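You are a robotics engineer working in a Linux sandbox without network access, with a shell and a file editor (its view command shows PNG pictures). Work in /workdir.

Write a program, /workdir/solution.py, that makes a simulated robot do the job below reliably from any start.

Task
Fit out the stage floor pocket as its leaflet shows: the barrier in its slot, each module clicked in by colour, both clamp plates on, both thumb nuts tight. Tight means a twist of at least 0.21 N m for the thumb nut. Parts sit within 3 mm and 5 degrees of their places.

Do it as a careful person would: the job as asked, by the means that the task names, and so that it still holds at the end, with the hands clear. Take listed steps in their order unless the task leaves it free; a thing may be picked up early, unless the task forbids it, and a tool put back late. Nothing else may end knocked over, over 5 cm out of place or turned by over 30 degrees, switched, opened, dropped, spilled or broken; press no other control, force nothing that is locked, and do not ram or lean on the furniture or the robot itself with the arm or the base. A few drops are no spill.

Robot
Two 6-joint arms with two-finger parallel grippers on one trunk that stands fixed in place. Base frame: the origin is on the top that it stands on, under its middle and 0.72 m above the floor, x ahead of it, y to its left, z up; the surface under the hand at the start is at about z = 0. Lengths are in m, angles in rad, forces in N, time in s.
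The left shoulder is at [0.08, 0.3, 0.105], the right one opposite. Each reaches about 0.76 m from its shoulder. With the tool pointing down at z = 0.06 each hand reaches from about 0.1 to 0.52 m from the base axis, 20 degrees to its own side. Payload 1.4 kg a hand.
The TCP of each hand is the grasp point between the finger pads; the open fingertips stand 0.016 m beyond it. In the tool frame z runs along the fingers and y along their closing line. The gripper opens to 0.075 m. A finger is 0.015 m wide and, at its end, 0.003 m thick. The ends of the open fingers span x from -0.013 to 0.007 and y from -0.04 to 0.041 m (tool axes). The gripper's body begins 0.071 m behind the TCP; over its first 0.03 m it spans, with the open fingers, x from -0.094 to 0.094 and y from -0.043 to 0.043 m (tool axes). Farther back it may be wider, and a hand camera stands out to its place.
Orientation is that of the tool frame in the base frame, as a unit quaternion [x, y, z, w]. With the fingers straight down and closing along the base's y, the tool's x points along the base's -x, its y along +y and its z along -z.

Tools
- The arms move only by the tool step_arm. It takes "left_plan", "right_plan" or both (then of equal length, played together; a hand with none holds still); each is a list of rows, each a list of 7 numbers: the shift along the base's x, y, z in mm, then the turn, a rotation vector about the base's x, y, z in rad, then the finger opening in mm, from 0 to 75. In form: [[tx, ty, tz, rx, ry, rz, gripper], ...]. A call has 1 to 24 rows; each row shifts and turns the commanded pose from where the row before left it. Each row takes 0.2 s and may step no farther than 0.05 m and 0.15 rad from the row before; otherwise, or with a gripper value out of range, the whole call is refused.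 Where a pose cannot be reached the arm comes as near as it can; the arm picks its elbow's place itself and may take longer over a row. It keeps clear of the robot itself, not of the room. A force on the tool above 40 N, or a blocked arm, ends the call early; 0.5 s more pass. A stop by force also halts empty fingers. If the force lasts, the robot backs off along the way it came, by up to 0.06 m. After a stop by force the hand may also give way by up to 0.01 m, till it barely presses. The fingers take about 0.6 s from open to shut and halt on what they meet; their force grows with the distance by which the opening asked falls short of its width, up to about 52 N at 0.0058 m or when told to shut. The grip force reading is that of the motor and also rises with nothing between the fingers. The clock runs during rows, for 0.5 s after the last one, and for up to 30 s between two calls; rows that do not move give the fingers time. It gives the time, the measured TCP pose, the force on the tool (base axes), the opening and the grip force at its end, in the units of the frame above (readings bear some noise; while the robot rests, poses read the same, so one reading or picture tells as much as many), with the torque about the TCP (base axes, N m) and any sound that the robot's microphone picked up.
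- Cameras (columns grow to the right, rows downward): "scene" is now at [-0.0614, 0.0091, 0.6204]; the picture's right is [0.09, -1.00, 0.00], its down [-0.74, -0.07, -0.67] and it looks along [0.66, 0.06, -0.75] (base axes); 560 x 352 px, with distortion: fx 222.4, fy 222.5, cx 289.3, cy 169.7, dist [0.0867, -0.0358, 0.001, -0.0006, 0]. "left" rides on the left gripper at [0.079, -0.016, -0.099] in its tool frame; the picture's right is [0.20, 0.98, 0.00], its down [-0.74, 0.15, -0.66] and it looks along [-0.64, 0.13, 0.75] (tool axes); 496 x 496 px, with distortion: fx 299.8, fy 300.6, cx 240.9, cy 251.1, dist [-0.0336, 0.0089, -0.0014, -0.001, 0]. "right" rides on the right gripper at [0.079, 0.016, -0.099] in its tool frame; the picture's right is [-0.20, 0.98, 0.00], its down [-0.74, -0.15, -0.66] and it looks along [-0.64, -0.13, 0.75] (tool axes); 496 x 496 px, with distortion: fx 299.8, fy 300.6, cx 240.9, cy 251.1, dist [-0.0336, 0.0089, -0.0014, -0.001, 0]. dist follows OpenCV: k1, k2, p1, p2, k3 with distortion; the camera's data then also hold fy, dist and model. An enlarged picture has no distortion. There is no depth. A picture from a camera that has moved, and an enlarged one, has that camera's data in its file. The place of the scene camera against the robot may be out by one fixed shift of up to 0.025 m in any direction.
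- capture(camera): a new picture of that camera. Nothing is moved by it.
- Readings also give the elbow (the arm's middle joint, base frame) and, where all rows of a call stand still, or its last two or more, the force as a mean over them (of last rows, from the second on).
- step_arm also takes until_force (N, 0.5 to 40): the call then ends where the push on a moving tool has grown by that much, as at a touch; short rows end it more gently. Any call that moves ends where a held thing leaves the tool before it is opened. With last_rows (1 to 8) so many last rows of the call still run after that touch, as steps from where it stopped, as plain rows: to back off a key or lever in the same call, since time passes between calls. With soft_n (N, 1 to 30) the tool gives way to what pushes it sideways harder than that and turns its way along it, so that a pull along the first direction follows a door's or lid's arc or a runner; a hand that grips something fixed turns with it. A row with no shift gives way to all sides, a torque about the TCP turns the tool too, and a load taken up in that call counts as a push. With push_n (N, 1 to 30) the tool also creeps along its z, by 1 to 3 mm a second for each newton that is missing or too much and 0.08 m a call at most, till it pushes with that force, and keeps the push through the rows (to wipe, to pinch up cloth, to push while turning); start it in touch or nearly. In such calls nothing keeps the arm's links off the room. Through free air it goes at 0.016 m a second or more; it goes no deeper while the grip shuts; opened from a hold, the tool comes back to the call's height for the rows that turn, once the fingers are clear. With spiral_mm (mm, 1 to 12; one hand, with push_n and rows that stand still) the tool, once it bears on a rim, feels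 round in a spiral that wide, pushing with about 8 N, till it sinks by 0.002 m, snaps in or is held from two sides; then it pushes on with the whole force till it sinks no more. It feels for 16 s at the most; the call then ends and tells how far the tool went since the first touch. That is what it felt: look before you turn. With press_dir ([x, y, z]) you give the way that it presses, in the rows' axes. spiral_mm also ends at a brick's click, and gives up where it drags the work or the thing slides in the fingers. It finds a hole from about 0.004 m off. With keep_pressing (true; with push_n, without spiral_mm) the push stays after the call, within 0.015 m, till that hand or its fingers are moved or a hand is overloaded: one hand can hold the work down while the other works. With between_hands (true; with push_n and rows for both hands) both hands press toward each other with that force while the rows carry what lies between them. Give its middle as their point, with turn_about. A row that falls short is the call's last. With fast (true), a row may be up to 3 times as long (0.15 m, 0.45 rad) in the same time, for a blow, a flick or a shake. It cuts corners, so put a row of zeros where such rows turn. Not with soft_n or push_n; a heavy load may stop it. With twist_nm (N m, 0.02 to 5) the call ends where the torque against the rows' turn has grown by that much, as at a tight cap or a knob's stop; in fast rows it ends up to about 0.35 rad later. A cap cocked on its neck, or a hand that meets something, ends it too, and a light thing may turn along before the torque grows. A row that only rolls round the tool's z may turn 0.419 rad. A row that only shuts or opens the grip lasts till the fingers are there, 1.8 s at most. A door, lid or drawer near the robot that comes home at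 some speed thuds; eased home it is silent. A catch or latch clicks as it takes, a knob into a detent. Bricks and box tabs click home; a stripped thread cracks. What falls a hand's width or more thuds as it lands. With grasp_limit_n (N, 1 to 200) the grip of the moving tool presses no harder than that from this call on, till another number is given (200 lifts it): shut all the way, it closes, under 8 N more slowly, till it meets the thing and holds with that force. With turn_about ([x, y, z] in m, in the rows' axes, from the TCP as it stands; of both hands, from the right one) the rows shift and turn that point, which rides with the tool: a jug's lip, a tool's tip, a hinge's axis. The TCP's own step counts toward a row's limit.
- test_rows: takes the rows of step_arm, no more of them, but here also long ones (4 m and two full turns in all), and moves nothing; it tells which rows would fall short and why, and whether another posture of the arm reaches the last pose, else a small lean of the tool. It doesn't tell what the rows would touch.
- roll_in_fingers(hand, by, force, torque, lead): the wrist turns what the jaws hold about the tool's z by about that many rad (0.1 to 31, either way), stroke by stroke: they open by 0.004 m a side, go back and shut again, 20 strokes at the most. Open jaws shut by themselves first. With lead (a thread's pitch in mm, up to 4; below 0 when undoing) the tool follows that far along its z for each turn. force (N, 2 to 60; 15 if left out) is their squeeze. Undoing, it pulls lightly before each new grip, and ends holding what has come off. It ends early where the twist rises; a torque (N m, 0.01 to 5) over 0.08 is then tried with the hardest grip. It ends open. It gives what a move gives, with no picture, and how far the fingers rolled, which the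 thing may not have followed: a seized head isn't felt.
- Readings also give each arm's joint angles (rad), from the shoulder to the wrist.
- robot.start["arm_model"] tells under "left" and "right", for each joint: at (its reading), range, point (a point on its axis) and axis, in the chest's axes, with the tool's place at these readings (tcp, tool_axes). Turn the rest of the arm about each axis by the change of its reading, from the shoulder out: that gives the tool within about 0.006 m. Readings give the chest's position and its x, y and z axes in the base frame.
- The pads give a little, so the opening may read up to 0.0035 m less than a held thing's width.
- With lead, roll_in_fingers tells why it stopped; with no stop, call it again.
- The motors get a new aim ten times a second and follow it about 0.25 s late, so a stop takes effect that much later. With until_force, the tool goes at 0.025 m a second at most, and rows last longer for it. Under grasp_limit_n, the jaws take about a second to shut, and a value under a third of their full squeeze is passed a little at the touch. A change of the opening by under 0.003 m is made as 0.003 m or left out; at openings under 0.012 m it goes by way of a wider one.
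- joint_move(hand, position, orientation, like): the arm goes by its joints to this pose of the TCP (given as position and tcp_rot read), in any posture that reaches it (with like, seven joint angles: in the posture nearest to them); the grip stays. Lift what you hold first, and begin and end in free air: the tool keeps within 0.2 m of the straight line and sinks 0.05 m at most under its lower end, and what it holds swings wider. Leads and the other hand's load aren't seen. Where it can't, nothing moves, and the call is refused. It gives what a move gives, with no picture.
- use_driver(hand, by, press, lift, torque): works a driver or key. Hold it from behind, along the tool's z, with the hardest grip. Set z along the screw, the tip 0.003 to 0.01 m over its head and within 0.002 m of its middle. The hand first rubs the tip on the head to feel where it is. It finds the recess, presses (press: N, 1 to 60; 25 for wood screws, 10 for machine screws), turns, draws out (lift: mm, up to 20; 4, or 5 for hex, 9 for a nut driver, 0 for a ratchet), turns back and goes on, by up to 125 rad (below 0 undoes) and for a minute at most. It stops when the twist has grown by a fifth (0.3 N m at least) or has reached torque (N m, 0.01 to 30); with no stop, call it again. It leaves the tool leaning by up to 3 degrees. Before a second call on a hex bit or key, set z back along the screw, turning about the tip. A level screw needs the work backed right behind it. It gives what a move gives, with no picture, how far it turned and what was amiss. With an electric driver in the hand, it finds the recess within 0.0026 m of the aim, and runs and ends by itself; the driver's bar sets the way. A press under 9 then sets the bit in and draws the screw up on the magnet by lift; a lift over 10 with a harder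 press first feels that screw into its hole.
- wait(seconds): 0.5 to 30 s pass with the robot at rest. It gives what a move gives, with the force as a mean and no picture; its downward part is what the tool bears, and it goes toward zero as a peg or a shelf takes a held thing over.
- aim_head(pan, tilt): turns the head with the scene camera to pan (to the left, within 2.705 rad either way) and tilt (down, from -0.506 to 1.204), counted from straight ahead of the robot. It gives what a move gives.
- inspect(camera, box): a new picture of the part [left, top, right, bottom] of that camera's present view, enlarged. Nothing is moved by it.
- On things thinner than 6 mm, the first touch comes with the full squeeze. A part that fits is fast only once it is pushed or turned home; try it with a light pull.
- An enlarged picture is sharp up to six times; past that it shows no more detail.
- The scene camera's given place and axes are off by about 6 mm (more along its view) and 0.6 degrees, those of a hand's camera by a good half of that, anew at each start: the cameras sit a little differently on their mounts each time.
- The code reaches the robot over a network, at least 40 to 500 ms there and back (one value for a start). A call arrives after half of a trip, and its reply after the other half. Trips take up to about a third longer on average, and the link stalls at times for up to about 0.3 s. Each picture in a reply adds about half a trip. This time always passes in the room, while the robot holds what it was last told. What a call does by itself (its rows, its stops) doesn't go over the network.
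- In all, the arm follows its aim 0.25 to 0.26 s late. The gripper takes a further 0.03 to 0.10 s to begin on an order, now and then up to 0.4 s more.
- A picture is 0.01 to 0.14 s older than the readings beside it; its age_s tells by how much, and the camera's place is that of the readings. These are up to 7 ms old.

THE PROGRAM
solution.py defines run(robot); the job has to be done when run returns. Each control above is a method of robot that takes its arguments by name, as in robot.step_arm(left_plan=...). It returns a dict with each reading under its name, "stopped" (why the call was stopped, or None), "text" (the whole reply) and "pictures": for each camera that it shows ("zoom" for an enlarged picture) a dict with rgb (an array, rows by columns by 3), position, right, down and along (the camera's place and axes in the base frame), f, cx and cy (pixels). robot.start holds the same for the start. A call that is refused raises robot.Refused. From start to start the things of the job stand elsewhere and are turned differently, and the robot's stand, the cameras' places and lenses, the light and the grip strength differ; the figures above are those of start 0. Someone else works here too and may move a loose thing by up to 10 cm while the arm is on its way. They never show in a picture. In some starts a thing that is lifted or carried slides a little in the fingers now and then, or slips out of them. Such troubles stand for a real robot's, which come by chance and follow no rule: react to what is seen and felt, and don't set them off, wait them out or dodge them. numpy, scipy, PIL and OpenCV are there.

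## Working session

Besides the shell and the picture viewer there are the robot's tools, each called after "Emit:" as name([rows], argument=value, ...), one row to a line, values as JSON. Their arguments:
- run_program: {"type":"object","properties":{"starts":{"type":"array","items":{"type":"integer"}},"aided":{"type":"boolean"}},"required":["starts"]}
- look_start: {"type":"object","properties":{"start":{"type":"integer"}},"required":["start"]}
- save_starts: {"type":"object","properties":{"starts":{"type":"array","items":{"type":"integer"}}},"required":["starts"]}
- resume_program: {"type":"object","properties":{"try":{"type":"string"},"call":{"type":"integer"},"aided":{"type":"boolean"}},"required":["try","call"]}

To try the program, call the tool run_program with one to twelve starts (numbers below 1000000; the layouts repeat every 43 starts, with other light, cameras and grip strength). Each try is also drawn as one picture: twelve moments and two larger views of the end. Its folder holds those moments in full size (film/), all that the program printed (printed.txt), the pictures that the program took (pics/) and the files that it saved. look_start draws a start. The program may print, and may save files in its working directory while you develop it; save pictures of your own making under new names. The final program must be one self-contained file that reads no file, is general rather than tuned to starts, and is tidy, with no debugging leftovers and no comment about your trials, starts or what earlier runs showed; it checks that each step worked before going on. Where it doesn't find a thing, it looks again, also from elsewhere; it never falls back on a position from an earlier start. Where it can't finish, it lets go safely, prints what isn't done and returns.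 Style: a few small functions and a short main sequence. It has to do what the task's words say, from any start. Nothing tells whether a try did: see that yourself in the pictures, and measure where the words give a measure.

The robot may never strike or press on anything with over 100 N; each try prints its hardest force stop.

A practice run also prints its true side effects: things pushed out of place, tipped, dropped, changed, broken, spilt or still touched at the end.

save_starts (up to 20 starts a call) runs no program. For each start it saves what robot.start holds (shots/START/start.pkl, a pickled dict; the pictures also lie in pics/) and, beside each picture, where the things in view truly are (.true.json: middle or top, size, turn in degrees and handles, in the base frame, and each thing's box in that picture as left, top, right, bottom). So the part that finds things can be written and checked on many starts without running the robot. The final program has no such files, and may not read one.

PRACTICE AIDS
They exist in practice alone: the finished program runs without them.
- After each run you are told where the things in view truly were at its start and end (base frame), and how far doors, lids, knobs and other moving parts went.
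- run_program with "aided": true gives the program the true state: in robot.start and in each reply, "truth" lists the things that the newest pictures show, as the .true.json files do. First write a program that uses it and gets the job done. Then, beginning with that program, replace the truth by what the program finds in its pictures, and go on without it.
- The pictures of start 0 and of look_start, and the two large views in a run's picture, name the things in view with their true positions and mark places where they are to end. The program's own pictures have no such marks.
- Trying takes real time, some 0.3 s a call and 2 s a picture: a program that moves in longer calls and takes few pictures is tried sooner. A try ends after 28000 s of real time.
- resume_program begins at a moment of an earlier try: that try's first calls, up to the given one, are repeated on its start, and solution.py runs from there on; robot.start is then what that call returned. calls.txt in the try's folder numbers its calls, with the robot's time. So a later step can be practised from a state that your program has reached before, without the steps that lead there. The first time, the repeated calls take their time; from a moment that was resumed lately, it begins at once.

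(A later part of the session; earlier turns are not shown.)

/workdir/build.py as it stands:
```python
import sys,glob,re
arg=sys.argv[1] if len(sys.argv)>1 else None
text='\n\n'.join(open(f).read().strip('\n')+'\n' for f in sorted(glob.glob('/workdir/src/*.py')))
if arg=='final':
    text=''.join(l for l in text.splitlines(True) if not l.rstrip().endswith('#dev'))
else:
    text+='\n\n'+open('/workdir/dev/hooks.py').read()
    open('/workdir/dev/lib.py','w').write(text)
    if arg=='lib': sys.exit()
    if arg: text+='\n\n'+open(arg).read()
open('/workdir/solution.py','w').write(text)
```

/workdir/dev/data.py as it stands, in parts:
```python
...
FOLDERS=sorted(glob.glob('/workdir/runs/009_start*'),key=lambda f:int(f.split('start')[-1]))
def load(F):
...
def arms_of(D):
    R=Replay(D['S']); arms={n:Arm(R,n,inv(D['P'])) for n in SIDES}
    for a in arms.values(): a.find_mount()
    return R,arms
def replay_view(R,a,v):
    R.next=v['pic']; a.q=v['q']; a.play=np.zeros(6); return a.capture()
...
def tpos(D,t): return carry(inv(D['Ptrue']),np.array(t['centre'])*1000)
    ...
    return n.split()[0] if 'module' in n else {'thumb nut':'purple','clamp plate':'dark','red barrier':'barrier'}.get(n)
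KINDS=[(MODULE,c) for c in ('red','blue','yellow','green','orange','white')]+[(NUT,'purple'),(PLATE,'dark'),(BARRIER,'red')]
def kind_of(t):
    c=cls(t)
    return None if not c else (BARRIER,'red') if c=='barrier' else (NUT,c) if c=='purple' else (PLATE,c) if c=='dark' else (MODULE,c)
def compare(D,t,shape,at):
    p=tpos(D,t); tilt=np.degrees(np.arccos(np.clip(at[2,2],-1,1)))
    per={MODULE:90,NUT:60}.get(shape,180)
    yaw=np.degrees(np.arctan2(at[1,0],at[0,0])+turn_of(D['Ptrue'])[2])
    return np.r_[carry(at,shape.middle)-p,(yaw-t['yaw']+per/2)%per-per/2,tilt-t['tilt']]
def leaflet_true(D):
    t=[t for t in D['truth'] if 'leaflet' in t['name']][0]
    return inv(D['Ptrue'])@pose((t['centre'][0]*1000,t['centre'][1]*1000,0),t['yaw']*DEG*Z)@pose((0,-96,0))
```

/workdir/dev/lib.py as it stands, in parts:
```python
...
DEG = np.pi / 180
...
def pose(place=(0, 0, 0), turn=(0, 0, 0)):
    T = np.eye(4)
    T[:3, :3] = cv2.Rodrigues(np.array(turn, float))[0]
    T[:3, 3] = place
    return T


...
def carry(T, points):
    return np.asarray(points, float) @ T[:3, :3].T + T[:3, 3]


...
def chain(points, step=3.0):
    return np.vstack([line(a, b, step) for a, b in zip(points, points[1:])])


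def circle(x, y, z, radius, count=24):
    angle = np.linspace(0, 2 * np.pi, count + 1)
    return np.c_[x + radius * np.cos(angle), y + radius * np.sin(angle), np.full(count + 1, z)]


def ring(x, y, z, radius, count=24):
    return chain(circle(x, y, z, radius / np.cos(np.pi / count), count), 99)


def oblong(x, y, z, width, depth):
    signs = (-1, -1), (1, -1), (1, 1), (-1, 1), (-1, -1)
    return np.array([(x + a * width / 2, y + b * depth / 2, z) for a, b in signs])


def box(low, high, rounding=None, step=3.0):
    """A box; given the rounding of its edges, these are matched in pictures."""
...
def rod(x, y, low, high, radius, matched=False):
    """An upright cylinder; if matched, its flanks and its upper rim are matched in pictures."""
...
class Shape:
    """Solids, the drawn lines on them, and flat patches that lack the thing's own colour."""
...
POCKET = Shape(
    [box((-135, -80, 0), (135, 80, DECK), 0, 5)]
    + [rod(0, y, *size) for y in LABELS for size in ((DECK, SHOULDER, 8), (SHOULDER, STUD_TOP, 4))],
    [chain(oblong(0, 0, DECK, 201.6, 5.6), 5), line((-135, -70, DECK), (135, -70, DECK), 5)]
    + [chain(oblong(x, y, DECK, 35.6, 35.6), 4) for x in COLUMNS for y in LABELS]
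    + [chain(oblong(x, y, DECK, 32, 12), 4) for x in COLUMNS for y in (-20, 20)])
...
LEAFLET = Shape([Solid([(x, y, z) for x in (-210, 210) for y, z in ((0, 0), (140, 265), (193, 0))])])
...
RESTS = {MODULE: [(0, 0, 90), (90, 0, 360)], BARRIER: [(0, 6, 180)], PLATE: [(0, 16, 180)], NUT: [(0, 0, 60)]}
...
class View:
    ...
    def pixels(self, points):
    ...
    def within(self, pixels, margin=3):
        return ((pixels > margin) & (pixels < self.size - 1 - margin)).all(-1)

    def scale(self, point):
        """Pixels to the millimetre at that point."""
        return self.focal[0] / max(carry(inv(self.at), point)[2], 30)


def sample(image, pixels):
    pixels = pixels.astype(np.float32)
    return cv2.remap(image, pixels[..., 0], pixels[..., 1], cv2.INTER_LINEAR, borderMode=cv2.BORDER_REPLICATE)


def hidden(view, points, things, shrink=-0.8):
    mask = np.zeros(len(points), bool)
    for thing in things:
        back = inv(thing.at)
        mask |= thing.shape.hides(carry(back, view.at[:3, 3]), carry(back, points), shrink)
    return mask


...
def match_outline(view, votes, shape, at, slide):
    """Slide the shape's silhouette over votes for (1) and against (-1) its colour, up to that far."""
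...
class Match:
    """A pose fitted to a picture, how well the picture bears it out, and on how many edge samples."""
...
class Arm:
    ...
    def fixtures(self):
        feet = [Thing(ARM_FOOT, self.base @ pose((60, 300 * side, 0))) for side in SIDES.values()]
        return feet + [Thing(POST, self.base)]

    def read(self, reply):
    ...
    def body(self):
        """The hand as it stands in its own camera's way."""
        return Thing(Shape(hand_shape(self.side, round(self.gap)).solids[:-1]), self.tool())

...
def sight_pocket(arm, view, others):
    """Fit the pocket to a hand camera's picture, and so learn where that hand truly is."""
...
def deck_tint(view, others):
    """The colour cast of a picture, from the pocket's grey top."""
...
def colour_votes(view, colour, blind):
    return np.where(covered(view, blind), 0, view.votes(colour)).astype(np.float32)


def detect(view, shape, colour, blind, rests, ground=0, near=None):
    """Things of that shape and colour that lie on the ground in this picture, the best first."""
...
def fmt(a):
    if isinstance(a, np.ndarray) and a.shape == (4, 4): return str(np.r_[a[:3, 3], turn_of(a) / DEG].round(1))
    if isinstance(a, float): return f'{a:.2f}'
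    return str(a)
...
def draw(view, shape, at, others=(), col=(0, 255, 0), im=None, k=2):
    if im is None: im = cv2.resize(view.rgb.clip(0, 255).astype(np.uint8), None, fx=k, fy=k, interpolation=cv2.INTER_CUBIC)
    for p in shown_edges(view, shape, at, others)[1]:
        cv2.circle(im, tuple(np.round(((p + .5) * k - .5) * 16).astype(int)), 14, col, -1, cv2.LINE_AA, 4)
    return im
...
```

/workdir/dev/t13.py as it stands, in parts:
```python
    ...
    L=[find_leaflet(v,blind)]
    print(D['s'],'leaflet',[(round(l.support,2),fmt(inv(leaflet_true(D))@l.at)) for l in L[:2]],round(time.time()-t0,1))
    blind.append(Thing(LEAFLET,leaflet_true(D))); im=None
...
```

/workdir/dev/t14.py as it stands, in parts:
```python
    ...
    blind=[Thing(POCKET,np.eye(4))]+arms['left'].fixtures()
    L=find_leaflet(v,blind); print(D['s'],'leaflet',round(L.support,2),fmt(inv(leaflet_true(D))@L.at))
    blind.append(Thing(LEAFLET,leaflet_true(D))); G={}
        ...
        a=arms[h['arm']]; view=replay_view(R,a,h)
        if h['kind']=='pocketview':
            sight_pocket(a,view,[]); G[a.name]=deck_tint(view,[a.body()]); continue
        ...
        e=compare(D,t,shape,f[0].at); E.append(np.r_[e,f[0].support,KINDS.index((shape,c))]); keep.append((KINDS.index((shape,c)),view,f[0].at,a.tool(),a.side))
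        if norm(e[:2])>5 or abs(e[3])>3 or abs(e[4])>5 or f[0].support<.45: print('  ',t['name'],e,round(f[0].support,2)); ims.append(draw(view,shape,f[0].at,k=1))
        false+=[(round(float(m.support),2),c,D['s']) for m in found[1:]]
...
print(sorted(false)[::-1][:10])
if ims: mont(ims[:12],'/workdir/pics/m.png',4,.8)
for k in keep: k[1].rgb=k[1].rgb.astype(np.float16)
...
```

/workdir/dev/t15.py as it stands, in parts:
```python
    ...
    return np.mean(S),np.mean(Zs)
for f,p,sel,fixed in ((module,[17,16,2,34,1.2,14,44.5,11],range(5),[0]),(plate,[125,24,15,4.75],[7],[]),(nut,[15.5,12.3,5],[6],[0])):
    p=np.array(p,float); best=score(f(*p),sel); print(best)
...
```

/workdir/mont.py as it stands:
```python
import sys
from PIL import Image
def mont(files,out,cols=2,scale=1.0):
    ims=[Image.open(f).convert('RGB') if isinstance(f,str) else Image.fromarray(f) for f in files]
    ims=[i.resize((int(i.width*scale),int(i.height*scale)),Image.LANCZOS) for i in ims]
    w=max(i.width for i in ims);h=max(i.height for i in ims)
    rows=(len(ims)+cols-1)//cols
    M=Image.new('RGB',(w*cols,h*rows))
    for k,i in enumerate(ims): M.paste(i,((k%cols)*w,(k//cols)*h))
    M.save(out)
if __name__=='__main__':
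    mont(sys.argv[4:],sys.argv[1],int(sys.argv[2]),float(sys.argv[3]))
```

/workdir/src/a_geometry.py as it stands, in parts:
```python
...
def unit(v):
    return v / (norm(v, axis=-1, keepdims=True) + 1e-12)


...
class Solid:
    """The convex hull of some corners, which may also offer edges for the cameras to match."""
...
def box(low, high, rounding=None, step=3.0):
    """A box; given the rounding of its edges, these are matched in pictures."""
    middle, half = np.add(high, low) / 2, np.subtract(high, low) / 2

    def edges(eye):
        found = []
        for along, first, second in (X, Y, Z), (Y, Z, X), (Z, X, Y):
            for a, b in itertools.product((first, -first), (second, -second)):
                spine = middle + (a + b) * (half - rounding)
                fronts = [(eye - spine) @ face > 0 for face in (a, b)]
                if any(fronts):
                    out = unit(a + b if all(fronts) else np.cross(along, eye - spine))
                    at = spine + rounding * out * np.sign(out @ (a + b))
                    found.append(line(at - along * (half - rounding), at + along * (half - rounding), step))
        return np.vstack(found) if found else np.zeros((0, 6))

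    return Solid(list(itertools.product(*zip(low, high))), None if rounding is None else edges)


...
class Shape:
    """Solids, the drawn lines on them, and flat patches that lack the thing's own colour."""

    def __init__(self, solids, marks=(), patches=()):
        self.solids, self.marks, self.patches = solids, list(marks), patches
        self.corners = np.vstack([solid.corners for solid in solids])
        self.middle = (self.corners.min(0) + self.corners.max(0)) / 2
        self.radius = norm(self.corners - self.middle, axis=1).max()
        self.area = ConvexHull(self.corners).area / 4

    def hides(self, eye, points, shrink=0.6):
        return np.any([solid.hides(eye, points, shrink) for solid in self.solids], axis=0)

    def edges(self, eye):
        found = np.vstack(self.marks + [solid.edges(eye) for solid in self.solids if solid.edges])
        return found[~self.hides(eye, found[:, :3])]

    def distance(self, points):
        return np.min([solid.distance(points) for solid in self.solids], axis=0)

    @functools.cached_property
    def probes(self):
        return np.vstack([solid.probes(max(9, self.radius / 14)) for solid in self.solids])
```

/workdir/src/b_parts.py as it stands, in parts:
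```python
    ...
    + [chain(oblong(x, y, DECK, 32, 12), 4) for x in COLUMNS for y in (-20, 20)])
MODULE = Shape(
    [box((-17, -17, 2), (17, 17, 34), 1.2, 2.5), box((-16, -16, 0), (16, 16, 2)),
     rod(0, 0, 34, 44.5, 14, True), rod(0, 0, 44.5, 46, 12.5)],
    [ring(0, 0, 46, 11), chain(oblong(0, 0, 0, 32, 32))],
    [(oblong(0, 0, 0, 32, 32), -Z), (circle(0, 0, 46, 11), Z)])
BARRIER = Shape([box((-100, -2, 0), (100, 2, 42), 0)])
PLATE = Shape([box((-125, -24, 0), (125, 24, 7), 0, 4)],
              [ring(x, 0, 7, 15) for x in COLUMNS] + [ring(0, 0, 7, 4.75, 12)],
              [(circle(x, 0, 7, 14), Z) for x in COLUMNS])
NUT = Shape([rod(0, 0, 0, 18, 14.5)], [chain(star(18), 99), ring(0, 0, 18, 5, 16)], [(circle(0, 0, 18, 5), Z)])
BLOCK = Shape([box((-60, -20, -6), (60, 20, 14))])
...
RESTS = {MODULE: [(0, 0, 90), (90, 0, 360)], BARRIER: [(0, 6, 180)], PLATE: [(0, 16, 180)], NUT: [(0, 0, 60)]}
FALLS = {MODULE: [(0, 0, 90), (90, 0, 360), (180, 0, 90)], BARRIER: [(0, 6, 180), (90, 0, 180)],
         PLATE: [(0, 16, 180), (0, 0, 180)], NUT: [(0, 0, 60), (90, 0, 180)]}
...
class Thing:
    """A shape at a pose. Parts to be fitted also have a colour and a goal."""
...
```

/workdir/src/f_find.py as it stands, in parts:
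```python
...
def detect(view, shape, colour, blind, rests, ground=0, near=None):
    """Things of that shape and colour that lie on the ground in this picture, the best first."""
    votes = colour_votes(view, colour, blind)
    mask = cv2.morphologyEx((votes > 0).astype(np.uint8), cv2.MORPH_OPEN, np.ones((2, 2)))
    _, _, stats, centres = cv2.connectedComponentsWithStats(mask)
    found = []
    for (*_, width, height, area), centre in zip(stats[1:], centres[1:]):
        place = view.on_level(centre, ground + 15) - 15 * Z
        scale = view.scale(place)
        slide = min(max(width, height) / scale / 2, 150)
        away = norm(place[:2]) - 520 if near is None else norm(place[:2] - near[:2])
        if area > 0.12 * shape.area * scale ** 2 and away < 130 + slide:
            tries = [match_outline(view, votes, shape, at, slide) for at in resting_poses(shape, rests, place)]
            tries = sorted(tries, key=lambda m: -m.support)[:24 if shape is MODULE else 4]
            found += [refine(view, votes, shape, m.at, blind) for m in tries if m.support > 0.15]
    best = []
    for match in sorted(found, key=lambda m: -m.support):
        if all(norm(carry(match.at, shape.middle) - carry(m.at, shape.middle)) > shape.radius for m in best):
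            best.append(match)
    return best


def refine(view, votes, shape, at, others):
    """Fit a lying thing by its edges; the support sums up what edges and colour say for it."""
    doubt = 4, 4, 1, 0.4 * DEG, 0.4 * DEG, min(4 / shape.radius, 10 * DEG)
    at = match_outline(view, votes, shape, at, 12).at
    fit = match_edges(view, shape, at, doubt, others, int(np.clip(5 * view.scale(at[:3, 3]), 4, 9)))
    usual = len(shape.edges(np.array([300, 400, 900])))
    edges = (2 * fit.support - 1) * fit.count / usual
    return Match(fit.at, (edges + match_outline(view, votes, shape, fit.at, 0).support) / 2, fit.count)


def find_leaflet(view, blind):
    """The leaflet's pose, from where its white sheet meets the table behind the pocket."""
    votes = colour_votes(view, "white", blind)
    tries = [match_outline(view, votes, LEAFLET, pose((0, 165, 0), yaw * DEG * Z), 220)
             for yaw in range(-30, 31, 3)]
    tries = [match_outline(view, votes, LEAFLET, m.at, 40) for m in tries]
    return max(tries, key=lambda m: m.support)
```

```bash
cd /workdir && python3 - <<'E'
p='/workdir/src/b_parts.py'; s=open(p).read()
a=s.index('MODULE = Shape('); b=s.index('BARRIER = ')
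s=s[:a]+'''MODULE = Shape(
    [box((-17, -17, 1.8), (17, 17, 35.8), 2.4, 2.5), box((-15.3, -15.3, 0), (15.3, 15.3, 1.8)),
     rod(0, 0, 35.8, 44, 13.7, True), rod(0, 0, 44, 46, 11.7)],
    [ring(0, 0, 46, 10.5), chain(oblong(0, 0, 0, 30.6, 30.6))],
    [(oblong(0, 0, 0, 30.6, 30.6), -Z), (circle(0, 0, 46, 10.5), Z)])
BLANK_SIDES = np.array([carry(pose(turn=k * np.pi / 2 * Z), (17, y, z))
                        for k in range(4) for y in range(-10, 11, 2) for z in range(9, 30, 2)])
'''+s[b:]
s=s.replace("ring(0, 0, 18, 5, 16)], [(circle(0, 0, 18, 5), Z)]","ring(0, 0, 18, 5.2, 16)], [(circle(0, 0, 18, 5.2), Z)]")
open(p,'w').write(s)
p='/workdir/src/f_find.py'; s=open(p).read()
s=s.replace('''    return Match(fit.at, (edges + match_outline(view, votes, shape, fit.at, 0).support) / 2, fit.count)
''','''    flaws = blotches(view, fit.at, others) if shape is MODULE else 0
    return Match(fit.at, (edges + match_outline(view, votes, shape, fit.at, 0).support) / 2 - flaws, fit.count)


def blotches(view, at, others):
    """How far the sides of a module at that pose fall short of being blank."""
    points = carry(at, BLANK_SIDES)
    points = points[view.within(view.pixels(points)) & ~hidden(view, points, others + [Thing(MODULE, at)], 0.5)]
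    if not len(points):
        return 0
    around = 2.5 * view.scale(at[:3, 3]) * np.array([(0, 0), (1, 0), (-1, 0), (0, 1), (0, -1)])
    light = np.log(sample(view.rgb, view.pixels(points)[:, None] + around).mean(2) + 15)
    return np.clip(np.abs(light[:, 0] - light[:, 1:].mean(1)) - 0.06, 0, 0.2).sum() / 12
''')
s=s.replace("doubt = 4, 4, 1, 0.4 * DEG,","doubt = 4, 4, 2, 0.4 * DEG,")
open(p,'w').write(s)
p='/workdir/dev/t14.py'; s=open(p).read()
s=s.replace("norm(e[:2])>5","norm(e[:2])>12").replace("print(D['s'],'leaflet',round(L.support,2),fmt(inv(leaflet_true(D))@L.at))","print(D['s'])")
open(p,'w').write(s)
p='/workdir/dev/t13.py'; s=open(p).read()
s=s.replace("    print(D['s'],'leaflet',[(round(l.support,2),fmt(inv(leaflet_true(D))@l.at)) for l in L[:2]],round(time.time()-t0,1))","    print(D['s'])")
open(p,'w').write(s)
E
python3 build.py lib; (python3 dev/t13.py > /tmp/a.txt &  python3 dev/t14.py > /tmp/b.txt; wait); cat /tmp/a.txt /tmp/b.txt | sed 's/  */ /g;s/np.float[0-9]*//g' | tr '\n' ';'
```

```text
0;2; red audio module [-0.88 -1.53 0.55 0.42 -0.02] 0.29;3; blue audio module [ 0.82 -1.55 0.61 0.25 -0.09] 0.27;5; blue audio module [-1.57 -0.9 0.03 14.17 0.02] -0.22;7; MISSED yellow audio module []; MISSED white power module [(0.5), (0.16), (-0.01)];9;11;12;14;15;red [1.08 0.73 0.56 0.66 0.08 0.21] 0.86 0.29;blue [1.33 0.65 0.52 4.2 0.06 0.37] 0.66 -0.22;yellow [0.99 0.58 0.59 1.24 0.09 0.13] 0.85 0.64;green [1.05 0.41 0.62 0.68 0.1 0.15] 0.88 0.69;orange [1.73 0.51 0.4 0.56 0.09 0.11] 0.92 0.73;white [1.93 0.8 0.5 1.42 0.07 0.13] 0.72 0.5;purple [2.21 0.52 0.18 0.53 0.02 0.03] 0.94 0.84;dark [0.48 0.43 0.34 0.25 0.08 0.06] 1.07 0.93;red [1.76 0.4 1.29 0.25 0.11 0.06] 0.71 0.53;[(0.46, 'dark', 7), (0.36, 'white', 12), (0.31, 'white', 5), (0.3, 'white',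 0), (0.26, 'dark', 2), (0.24, 'white', 11), (0.24, 'dark', 9), (0.22, 'dark', 0), (0.21, 'red', 15), (0.2, 'dark', 0)];0; clamp plate [ 6.37 -10.21 -5.66 -0.63 0.68] 1.0; white power module [ 1.01 -5.95 0.55 -0.1 0.14] 0.43;2; red barrier [ 2.54 0.98 -2.07 1.26 0.88] 0.36; white power module [ 5.57 -3.64 -2.59 0.21 0.19] 0.31;3; red barrier [19.01 -1.18 1.29 -0.33 0.84] 0.35; MISSED clamp plate [(0.63), (0.07)]; white power module [ 4.11 -0.4 -1.27 -0.03 0.18] 0.44;5; red barrier [-17.44 -2.22 1.5 -0.82 0.77] 0.39; white power module [ 5.92 2.18 -9.63 1.68 89.67] 0.14;7;9;11; red barrier [-4.01 -1.21 1.49 -1.89 0.69] 0.43;12; red barrier [-6.99 1.09 2.11 -0.71 0.52] 0.26;14; MISSED white power module [(0.08), (0.03)]; white power module [ 9.4 2.34 -9.25 -1.23 90.05] -0.01;15; white power module [-3.24 -4.01 -2.54 -0.97 0.3 ] 0.32;red 7 [ 2.69 -0.98 -1.29] [2.46 2.28 1.18 0.66 0.08 0.04] 0.86 0.78;blue 7 [-0.33 -1.85 -1.03] [2.1 1.84 0.89 0.35 0.13 0.08] 0.82 0.7;yellow 6 [-1.01 -2.35 0.14] [2.43 2.53 1.74 0.78 0.25 0.18] 0.83 0.52;green 9 [ 1.33 -1.58 -0.79] [1.83 1.74 1.51 0.54 0.14 0.12] 0.8 0.61;orange 19 [ 0.21 -1.95 -1.86] [1.81 1.79 0.87 0.44 0.17 0.1 ] 0.96 0.71;white 18 [ 1.73 -1.84 -2.3 ] [ 3.53 2.44 3.02 0.65 28.21 0.29] 0.6 -0.01;purple 17 [-0.11 -2.07 -1.52] [3.78 3.56 1.53 0.85 0.04 0.06] 0.88 0.74;dark 18 [-0.22 -0.61 -5.12] [3.35 4.19 2.34 0.48 0.25 0.15] 1.04 0.67;red 9 [ 0.34 -1. -0.04] [9.48 1.46 2.03 0.83 0.22 0.17] 0.5 0.26;[(0.11, 'white', 3), (0.09, 'red', 7), (0.02, 'white', 2), (0.0, 'red', 12), (-0.01, 'white', 5), (-0.01, 'white', 2), (-0.13, 'white', 5), (-0.18, 'white', 3), (-0.4, 'white', 14), (-0.58, 'white', 15)];
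```

```bash
cd /workdir && cat > dev/t16.py <<'E'
import sys;sys.path[:0]=['/workdir/dev','/workdir']
from data import *
import lib
from mont import mont
ims=[]
for i in (1,3,8,9):
    D=load(FOLDERS[i]); R,arms=arms_of(D); G={}
    blind=[Thing(POCKET,np.eye(4))]+arms['left'].fixtures()+[Thing(LEAFLET,leaflet_true(D))]
    for h in D['views']:
        a=arms[h['arm']]; view=replay_view(R,a,h)
        if h['kind']=='pocketview':
            sight_pocket(a,view,[]); G[a.name]=deck_tint(view,[a.body()]); continue
        view.tint=G[a.name]; t=h['t']; shape,c=kind_of(t)
        if c!='white' or t['tilt']: continue
        votes=colour_votes(view,c,blind+[a.body()])
        found=detect(view,shape,c,blind+[a.body()],RESTS[shape],near=tpos(D,t))
        up=detect(view,shape,c,blind+[a.body()],RESTS[shape][:1],near=tpos(D,t))
        ly=detect(view,shape,c,blind+[a.body()],RESTS[shape][1:],near=tpos(D,t))
        x,y=(view.pixels(tpos(D,t))*2).astype(int); s=np.s_[max(y-110,0):y+110,max(x-110,0):x+110]
        col=[]
        for m in (up[0],ly[0]):
            print(D['s'],round(m.support,2),'outline',round(match_outline(view,votes,shape,m.at,0).support,2),'blotch',round(blotches(view,m.at,[]),2),end=' | ')
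            col.append(draw(view,shape,m.at,k=2)[s])
        print()
        col.append(cv2.cvtColor(cv2.resize((votes*127+128).astype(np.uint8),None,fx=2,fy=2),cv2.COLOR_GRAY2RGB)[s])
        ims.append(np.vstack(col))
mont(ims,'/workdir/pics/m.png',7,1)
E
python3 dev/t16.py
```

```text
2 0.32 outline 0.63 blotch 0.44 | 2 -0.01 outline 0.13 blotch 0.17 | 
5 0.03 outline 0.52 blotch 0.03 | 5 0.14 outline 0.96 blotch 0.34 | 
14 0.22 outline 0.65 blotch 0.42 | 14 0.03 outline 0.82 blotch 0.45 | 
14 -0.08 outline 0.48 blotch 0.22 | 14 -0.01 outline 0.87 blotch 0.4 | 
15 0.34 outline 0.7 blotch 0.22 | 15 -0.07 outline 0.79 blotch 0.36 | 
```

View /workdir/pics/m.png

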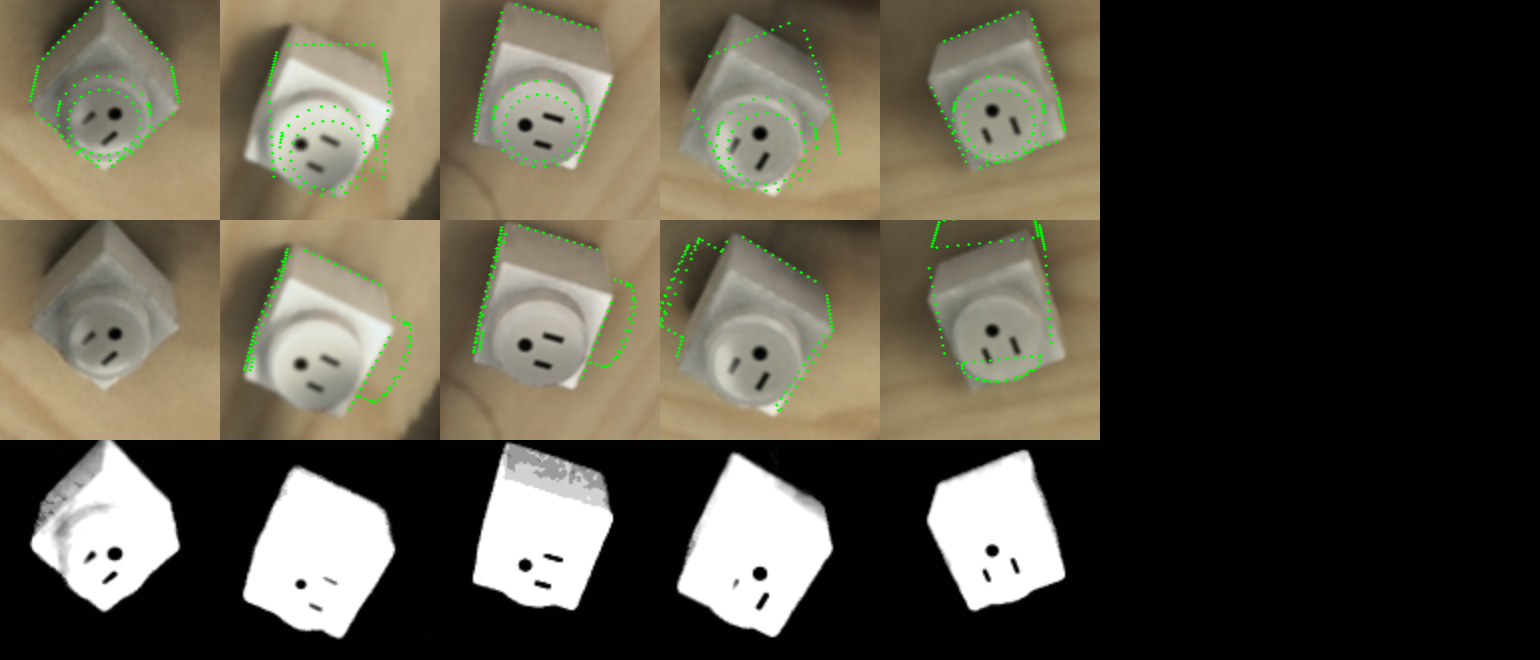

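```bash
cd /workdir && python3 - <<'E'
p='/workdir/src/a_geometry.py'; s=open(p).read()
s=s.replace('''    return Solid(list(itertools.product(*zip(low, high))), None if rounding is None else edges)
''','''    signs = np.array(list(itertools.product((-1, 1), repeat=3)))
    cuts = 0.6 * rounding * (1 - np.eye(3)) if rounding else [0]
    return Solid(np.vstack([middle + signs * (half - cut) for cut in cuts]), None if rounding is None else edges)
''')
s=s.replace('''    """Solids, the drawn lines on them, and flat patches that lack the thing's own colour."""

    def __init__(self, solids, marks=(), patches=()):
        self.solids, self.marks, self.patches = solids, list(marks), patches
''','''    """Solids with their drawn lines, the flat patches that lack their colour, and sides that are blank."""

    def __init__(self, solids, marks=(), patches=(), blanks=()):
        self.solids, self.marks, self.patches, self.blanks = solids, list(marks), patches, blanks
''')
open(p,'w').write(s)
p='/workdir/src/b_parts.py'; s=open(p).read()
a=s.index('MODULE = Shape('); b=s.index('BARRIER = ')
s=s[:a]+'''MODULE = Shape(
    [box((-17, -17, 1.8), (17, 17, 35.8), 1.5, 2.5), box((-15.3, -15.3, 0), (15.3, 15.3, 1.8)),
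     rod(0, 0, 35.8, 44, 13.7, True), rod(0, 0, 44, 46, 11.7)],
    [chain(oblong(0, 0, 0, 30.6, 30.6)), ring(0, 0, 46, 10.5)],
    [(oblong(0, 0, 0, 30.6, 30.6), -Z), (circle(0, 0, 46, 10.5), Z)],
    [pose(turn=k * np.pi / 2 * Z) @ pose((17, 0, 19), np.pi / 2 * Y) for k in range(4)])
WHITE_MODULE = Shape(MODULE.solids, MODULE.marks[:1], MODULE.patches[:1], MODULE.blanks)
'''+s[b:]
s=s.replace("FALLS = {","RESTS[WHITE_MODULE] = RESTS[MODULE]\nFALLS = {")
open(p,'w').write(s)
p='/workdir/src/f_find.py'; s=open(p).read()
s=s.replace("[:24 if shape is MODULE else 4]","[:24 if shape.blanks else 4]")
s=s.replace("    flaws = blotches(view, fit.at, others) if shape is MODULE else 0\n","    flaws = sum(blotches(view, fit.at @ side, others) for side in shape.blanks)\n")
a=s.index('def blotches'); b=s.index('def find_leaflet')
s=s[:a]+'''def blotches(view, side, others):
    """How far the square round the origin of that frame falls short of being blank."""
    points = carry(side, np.stack(np.meshgrid(range(-12, 13, 2), range(-12, 13, 2), [0]), -1)[:, :, 0])
    pixels, flat = view.pixels(points), points.reshape(-1, 3)
    if unit(view.at[:3, 3] - side[:3, 3]) @ side[:3, 2] < 0.45 or hidden(view, flat[::6], others).any():
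        return 0
    light = sample(view.rgb, pixels).max(2)
    dips = 1 - (light + 25) / (cv2.medianBlur(light, 5) + 25)
    return min(np.clip(dips - 0.1, 0, 0.2).sum() / 3, 0.4)


'''+s[b:]
open(p,'w').write(s)
p='/workdir/dev/data.py'; s=open(p).read()
s=s.replace("KINDS=[(MODULE,c) for","KINDS=[(WHITE_MODULE if c=='white' else MODULE,c) for").replace("else (MODULE,c)","else (WHITE_MODULE if c=='white' else MODULE,c)").replace("per={MODULE:90,","per={MODULE:90,WHITE_MODULE:90,")
open(p,'w').write(s)
p='/workdir/dev/t15.py'; s=open(p).read()
s=s.replace(",(plate,[125,24,15,4.75],[7],[]),(nut,[15.5,12.3,5],[6],[0])):",",):").replace("[17,16,2,34,1.2,14,44.5,11]","[17,15.5,2,35.5,1.5,13.7,44,10.5]")
open(p,'w').write(s)
E
python3 build.py lib; (python3 dev/t13.py > /tmp/a.txt &  python3 dev/t14.py > /tmp/b.txt; wait); cat /tmp/a.txt /tmp/b.txt | sed 's/  */ /g;s/np.float[0-9]*//g' | tr '\n' ';'; python3 dev/t15.py
```

```text
0;2;3;5;7; MISSED yellow audio module [];9;11;12;14;15;red [1.06 0.58 0.54 0.82 0.15 0.1 ] 0.91 0.72;blue [0.84 0.51 0.59 0.45 0.12 0.08] 0.81 0.65;yellow [0.92 0.45 0.46 0.89 0.16 0.1 ] 0.88 0.76;green [1.03 0.4 0.42 0.56 0.1 0.06] 0.92 0.84;orange [1.5 0.41 0.61 0.76 0.19 0.09] 0.93 0.73;white [1.78 0.6 0.46 0.75 0.22 0.11] 0.87 0.64;purple [2.21 0.52 0.18 0.53 0.02 0.03] 0.94 0.84;dark [0.48 0.43 0.34 0.25 0.08 0.06] 1.07 0.93;red [1.76 0.4 1.29 0.25 0.11 0.06] 0.71 0.53;[(0.46, 'dark', 7), (0.36, 'white', 12), (0.33, 'white', 5), (0.28, 'white', 11), (0.26, 'white', 0), (0.26, 'dark', 2), (0.24, 'dark', 9), (0.22, 'dark', 0), (0.21, 'red', 15), (0.2, 'white', 3)];0; clamp plate [ 6.37 -10.21 -5.66 -0.63 0.68] 1.0;2; red barrier [ 2.54 0.98 -2.07 1.26 0.88] 0.36;3; red barrier [19.01 -1.18 1.29 -0.33 0.84] 0.35; MISSED clamp plate [(0.63), (0.07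)];5; red barrier [-17.44 -2.22 1.5 -0.82 0.77] 0.39;7;9;11; red barrier [-4.01 -1.21 1.49 -1.89 0.69] 0.43;12; red barrier [-6.99 1.09 2.11 -0.71 0.52] 0.26;14;15;red 7 [ 2.59 -0.83 -2.21] [2.71 2.34 0.83 0.77 0.34 0.07] 0.86 0.72;blue 7 [-0.02 -1.69 -1.9 ] [1.98 1.77 1.01 0.28 0.18 0.06] 0.81 0.71;yellow 6 [-0.91 -2.23 -0.94] [2.27 2.49 1.56 0.82 0.3 0.09] 0.8 0.72;green 9 [ 1.11 -1.42 -1.54] [1.72 1.76 1.48 0.49 0.22 0.09] 0.82 0.69;orange 19 [ 0.08 -1.71 -2.7 ] [1.8 1.76 0.85 0.45 0.25 0.11] 0.92 0.71;white 19 [ 1.07 -2.15 -2.11] [3. 2.34 1.39 0.59 0.23 0.07] 0.85 0.72;purple 17 [-0.11 -2.07 -1.52] [3.78 3.56 1.53 0.85 0.04 0.06] 0.88 0.74;dark 18 [-0.22 -0.61 -5.12] [3.35 4.19 2.34 0.48 0.25 0.15] 1.04 0.67;red 9 [ 0.34 -1. -0.04] [9.48 1.46 2.03 0.83 0.22 0.17] 0.5 0.26;[(0.17, 'white', 3), (0.13, 'red', 7), (0.08, 'white', 2), (0.07, 'white', 3), (0.02, 'white', 2), (0.0, 'red', 12), (-0.03, 'white', 5), (-0.04, 'white', 14), (-0.07, 'white', 14), (-0.1, 'white', 5)];(np.float64(0.7090298931326998), np.float64(-0.04802051488456947))
[17.   15.5   1.75 35.75  1.75 13.95 44.25 10.5 ] (np.float64(0.7267613086335055), np.float64(-0.4240366711198354))
```

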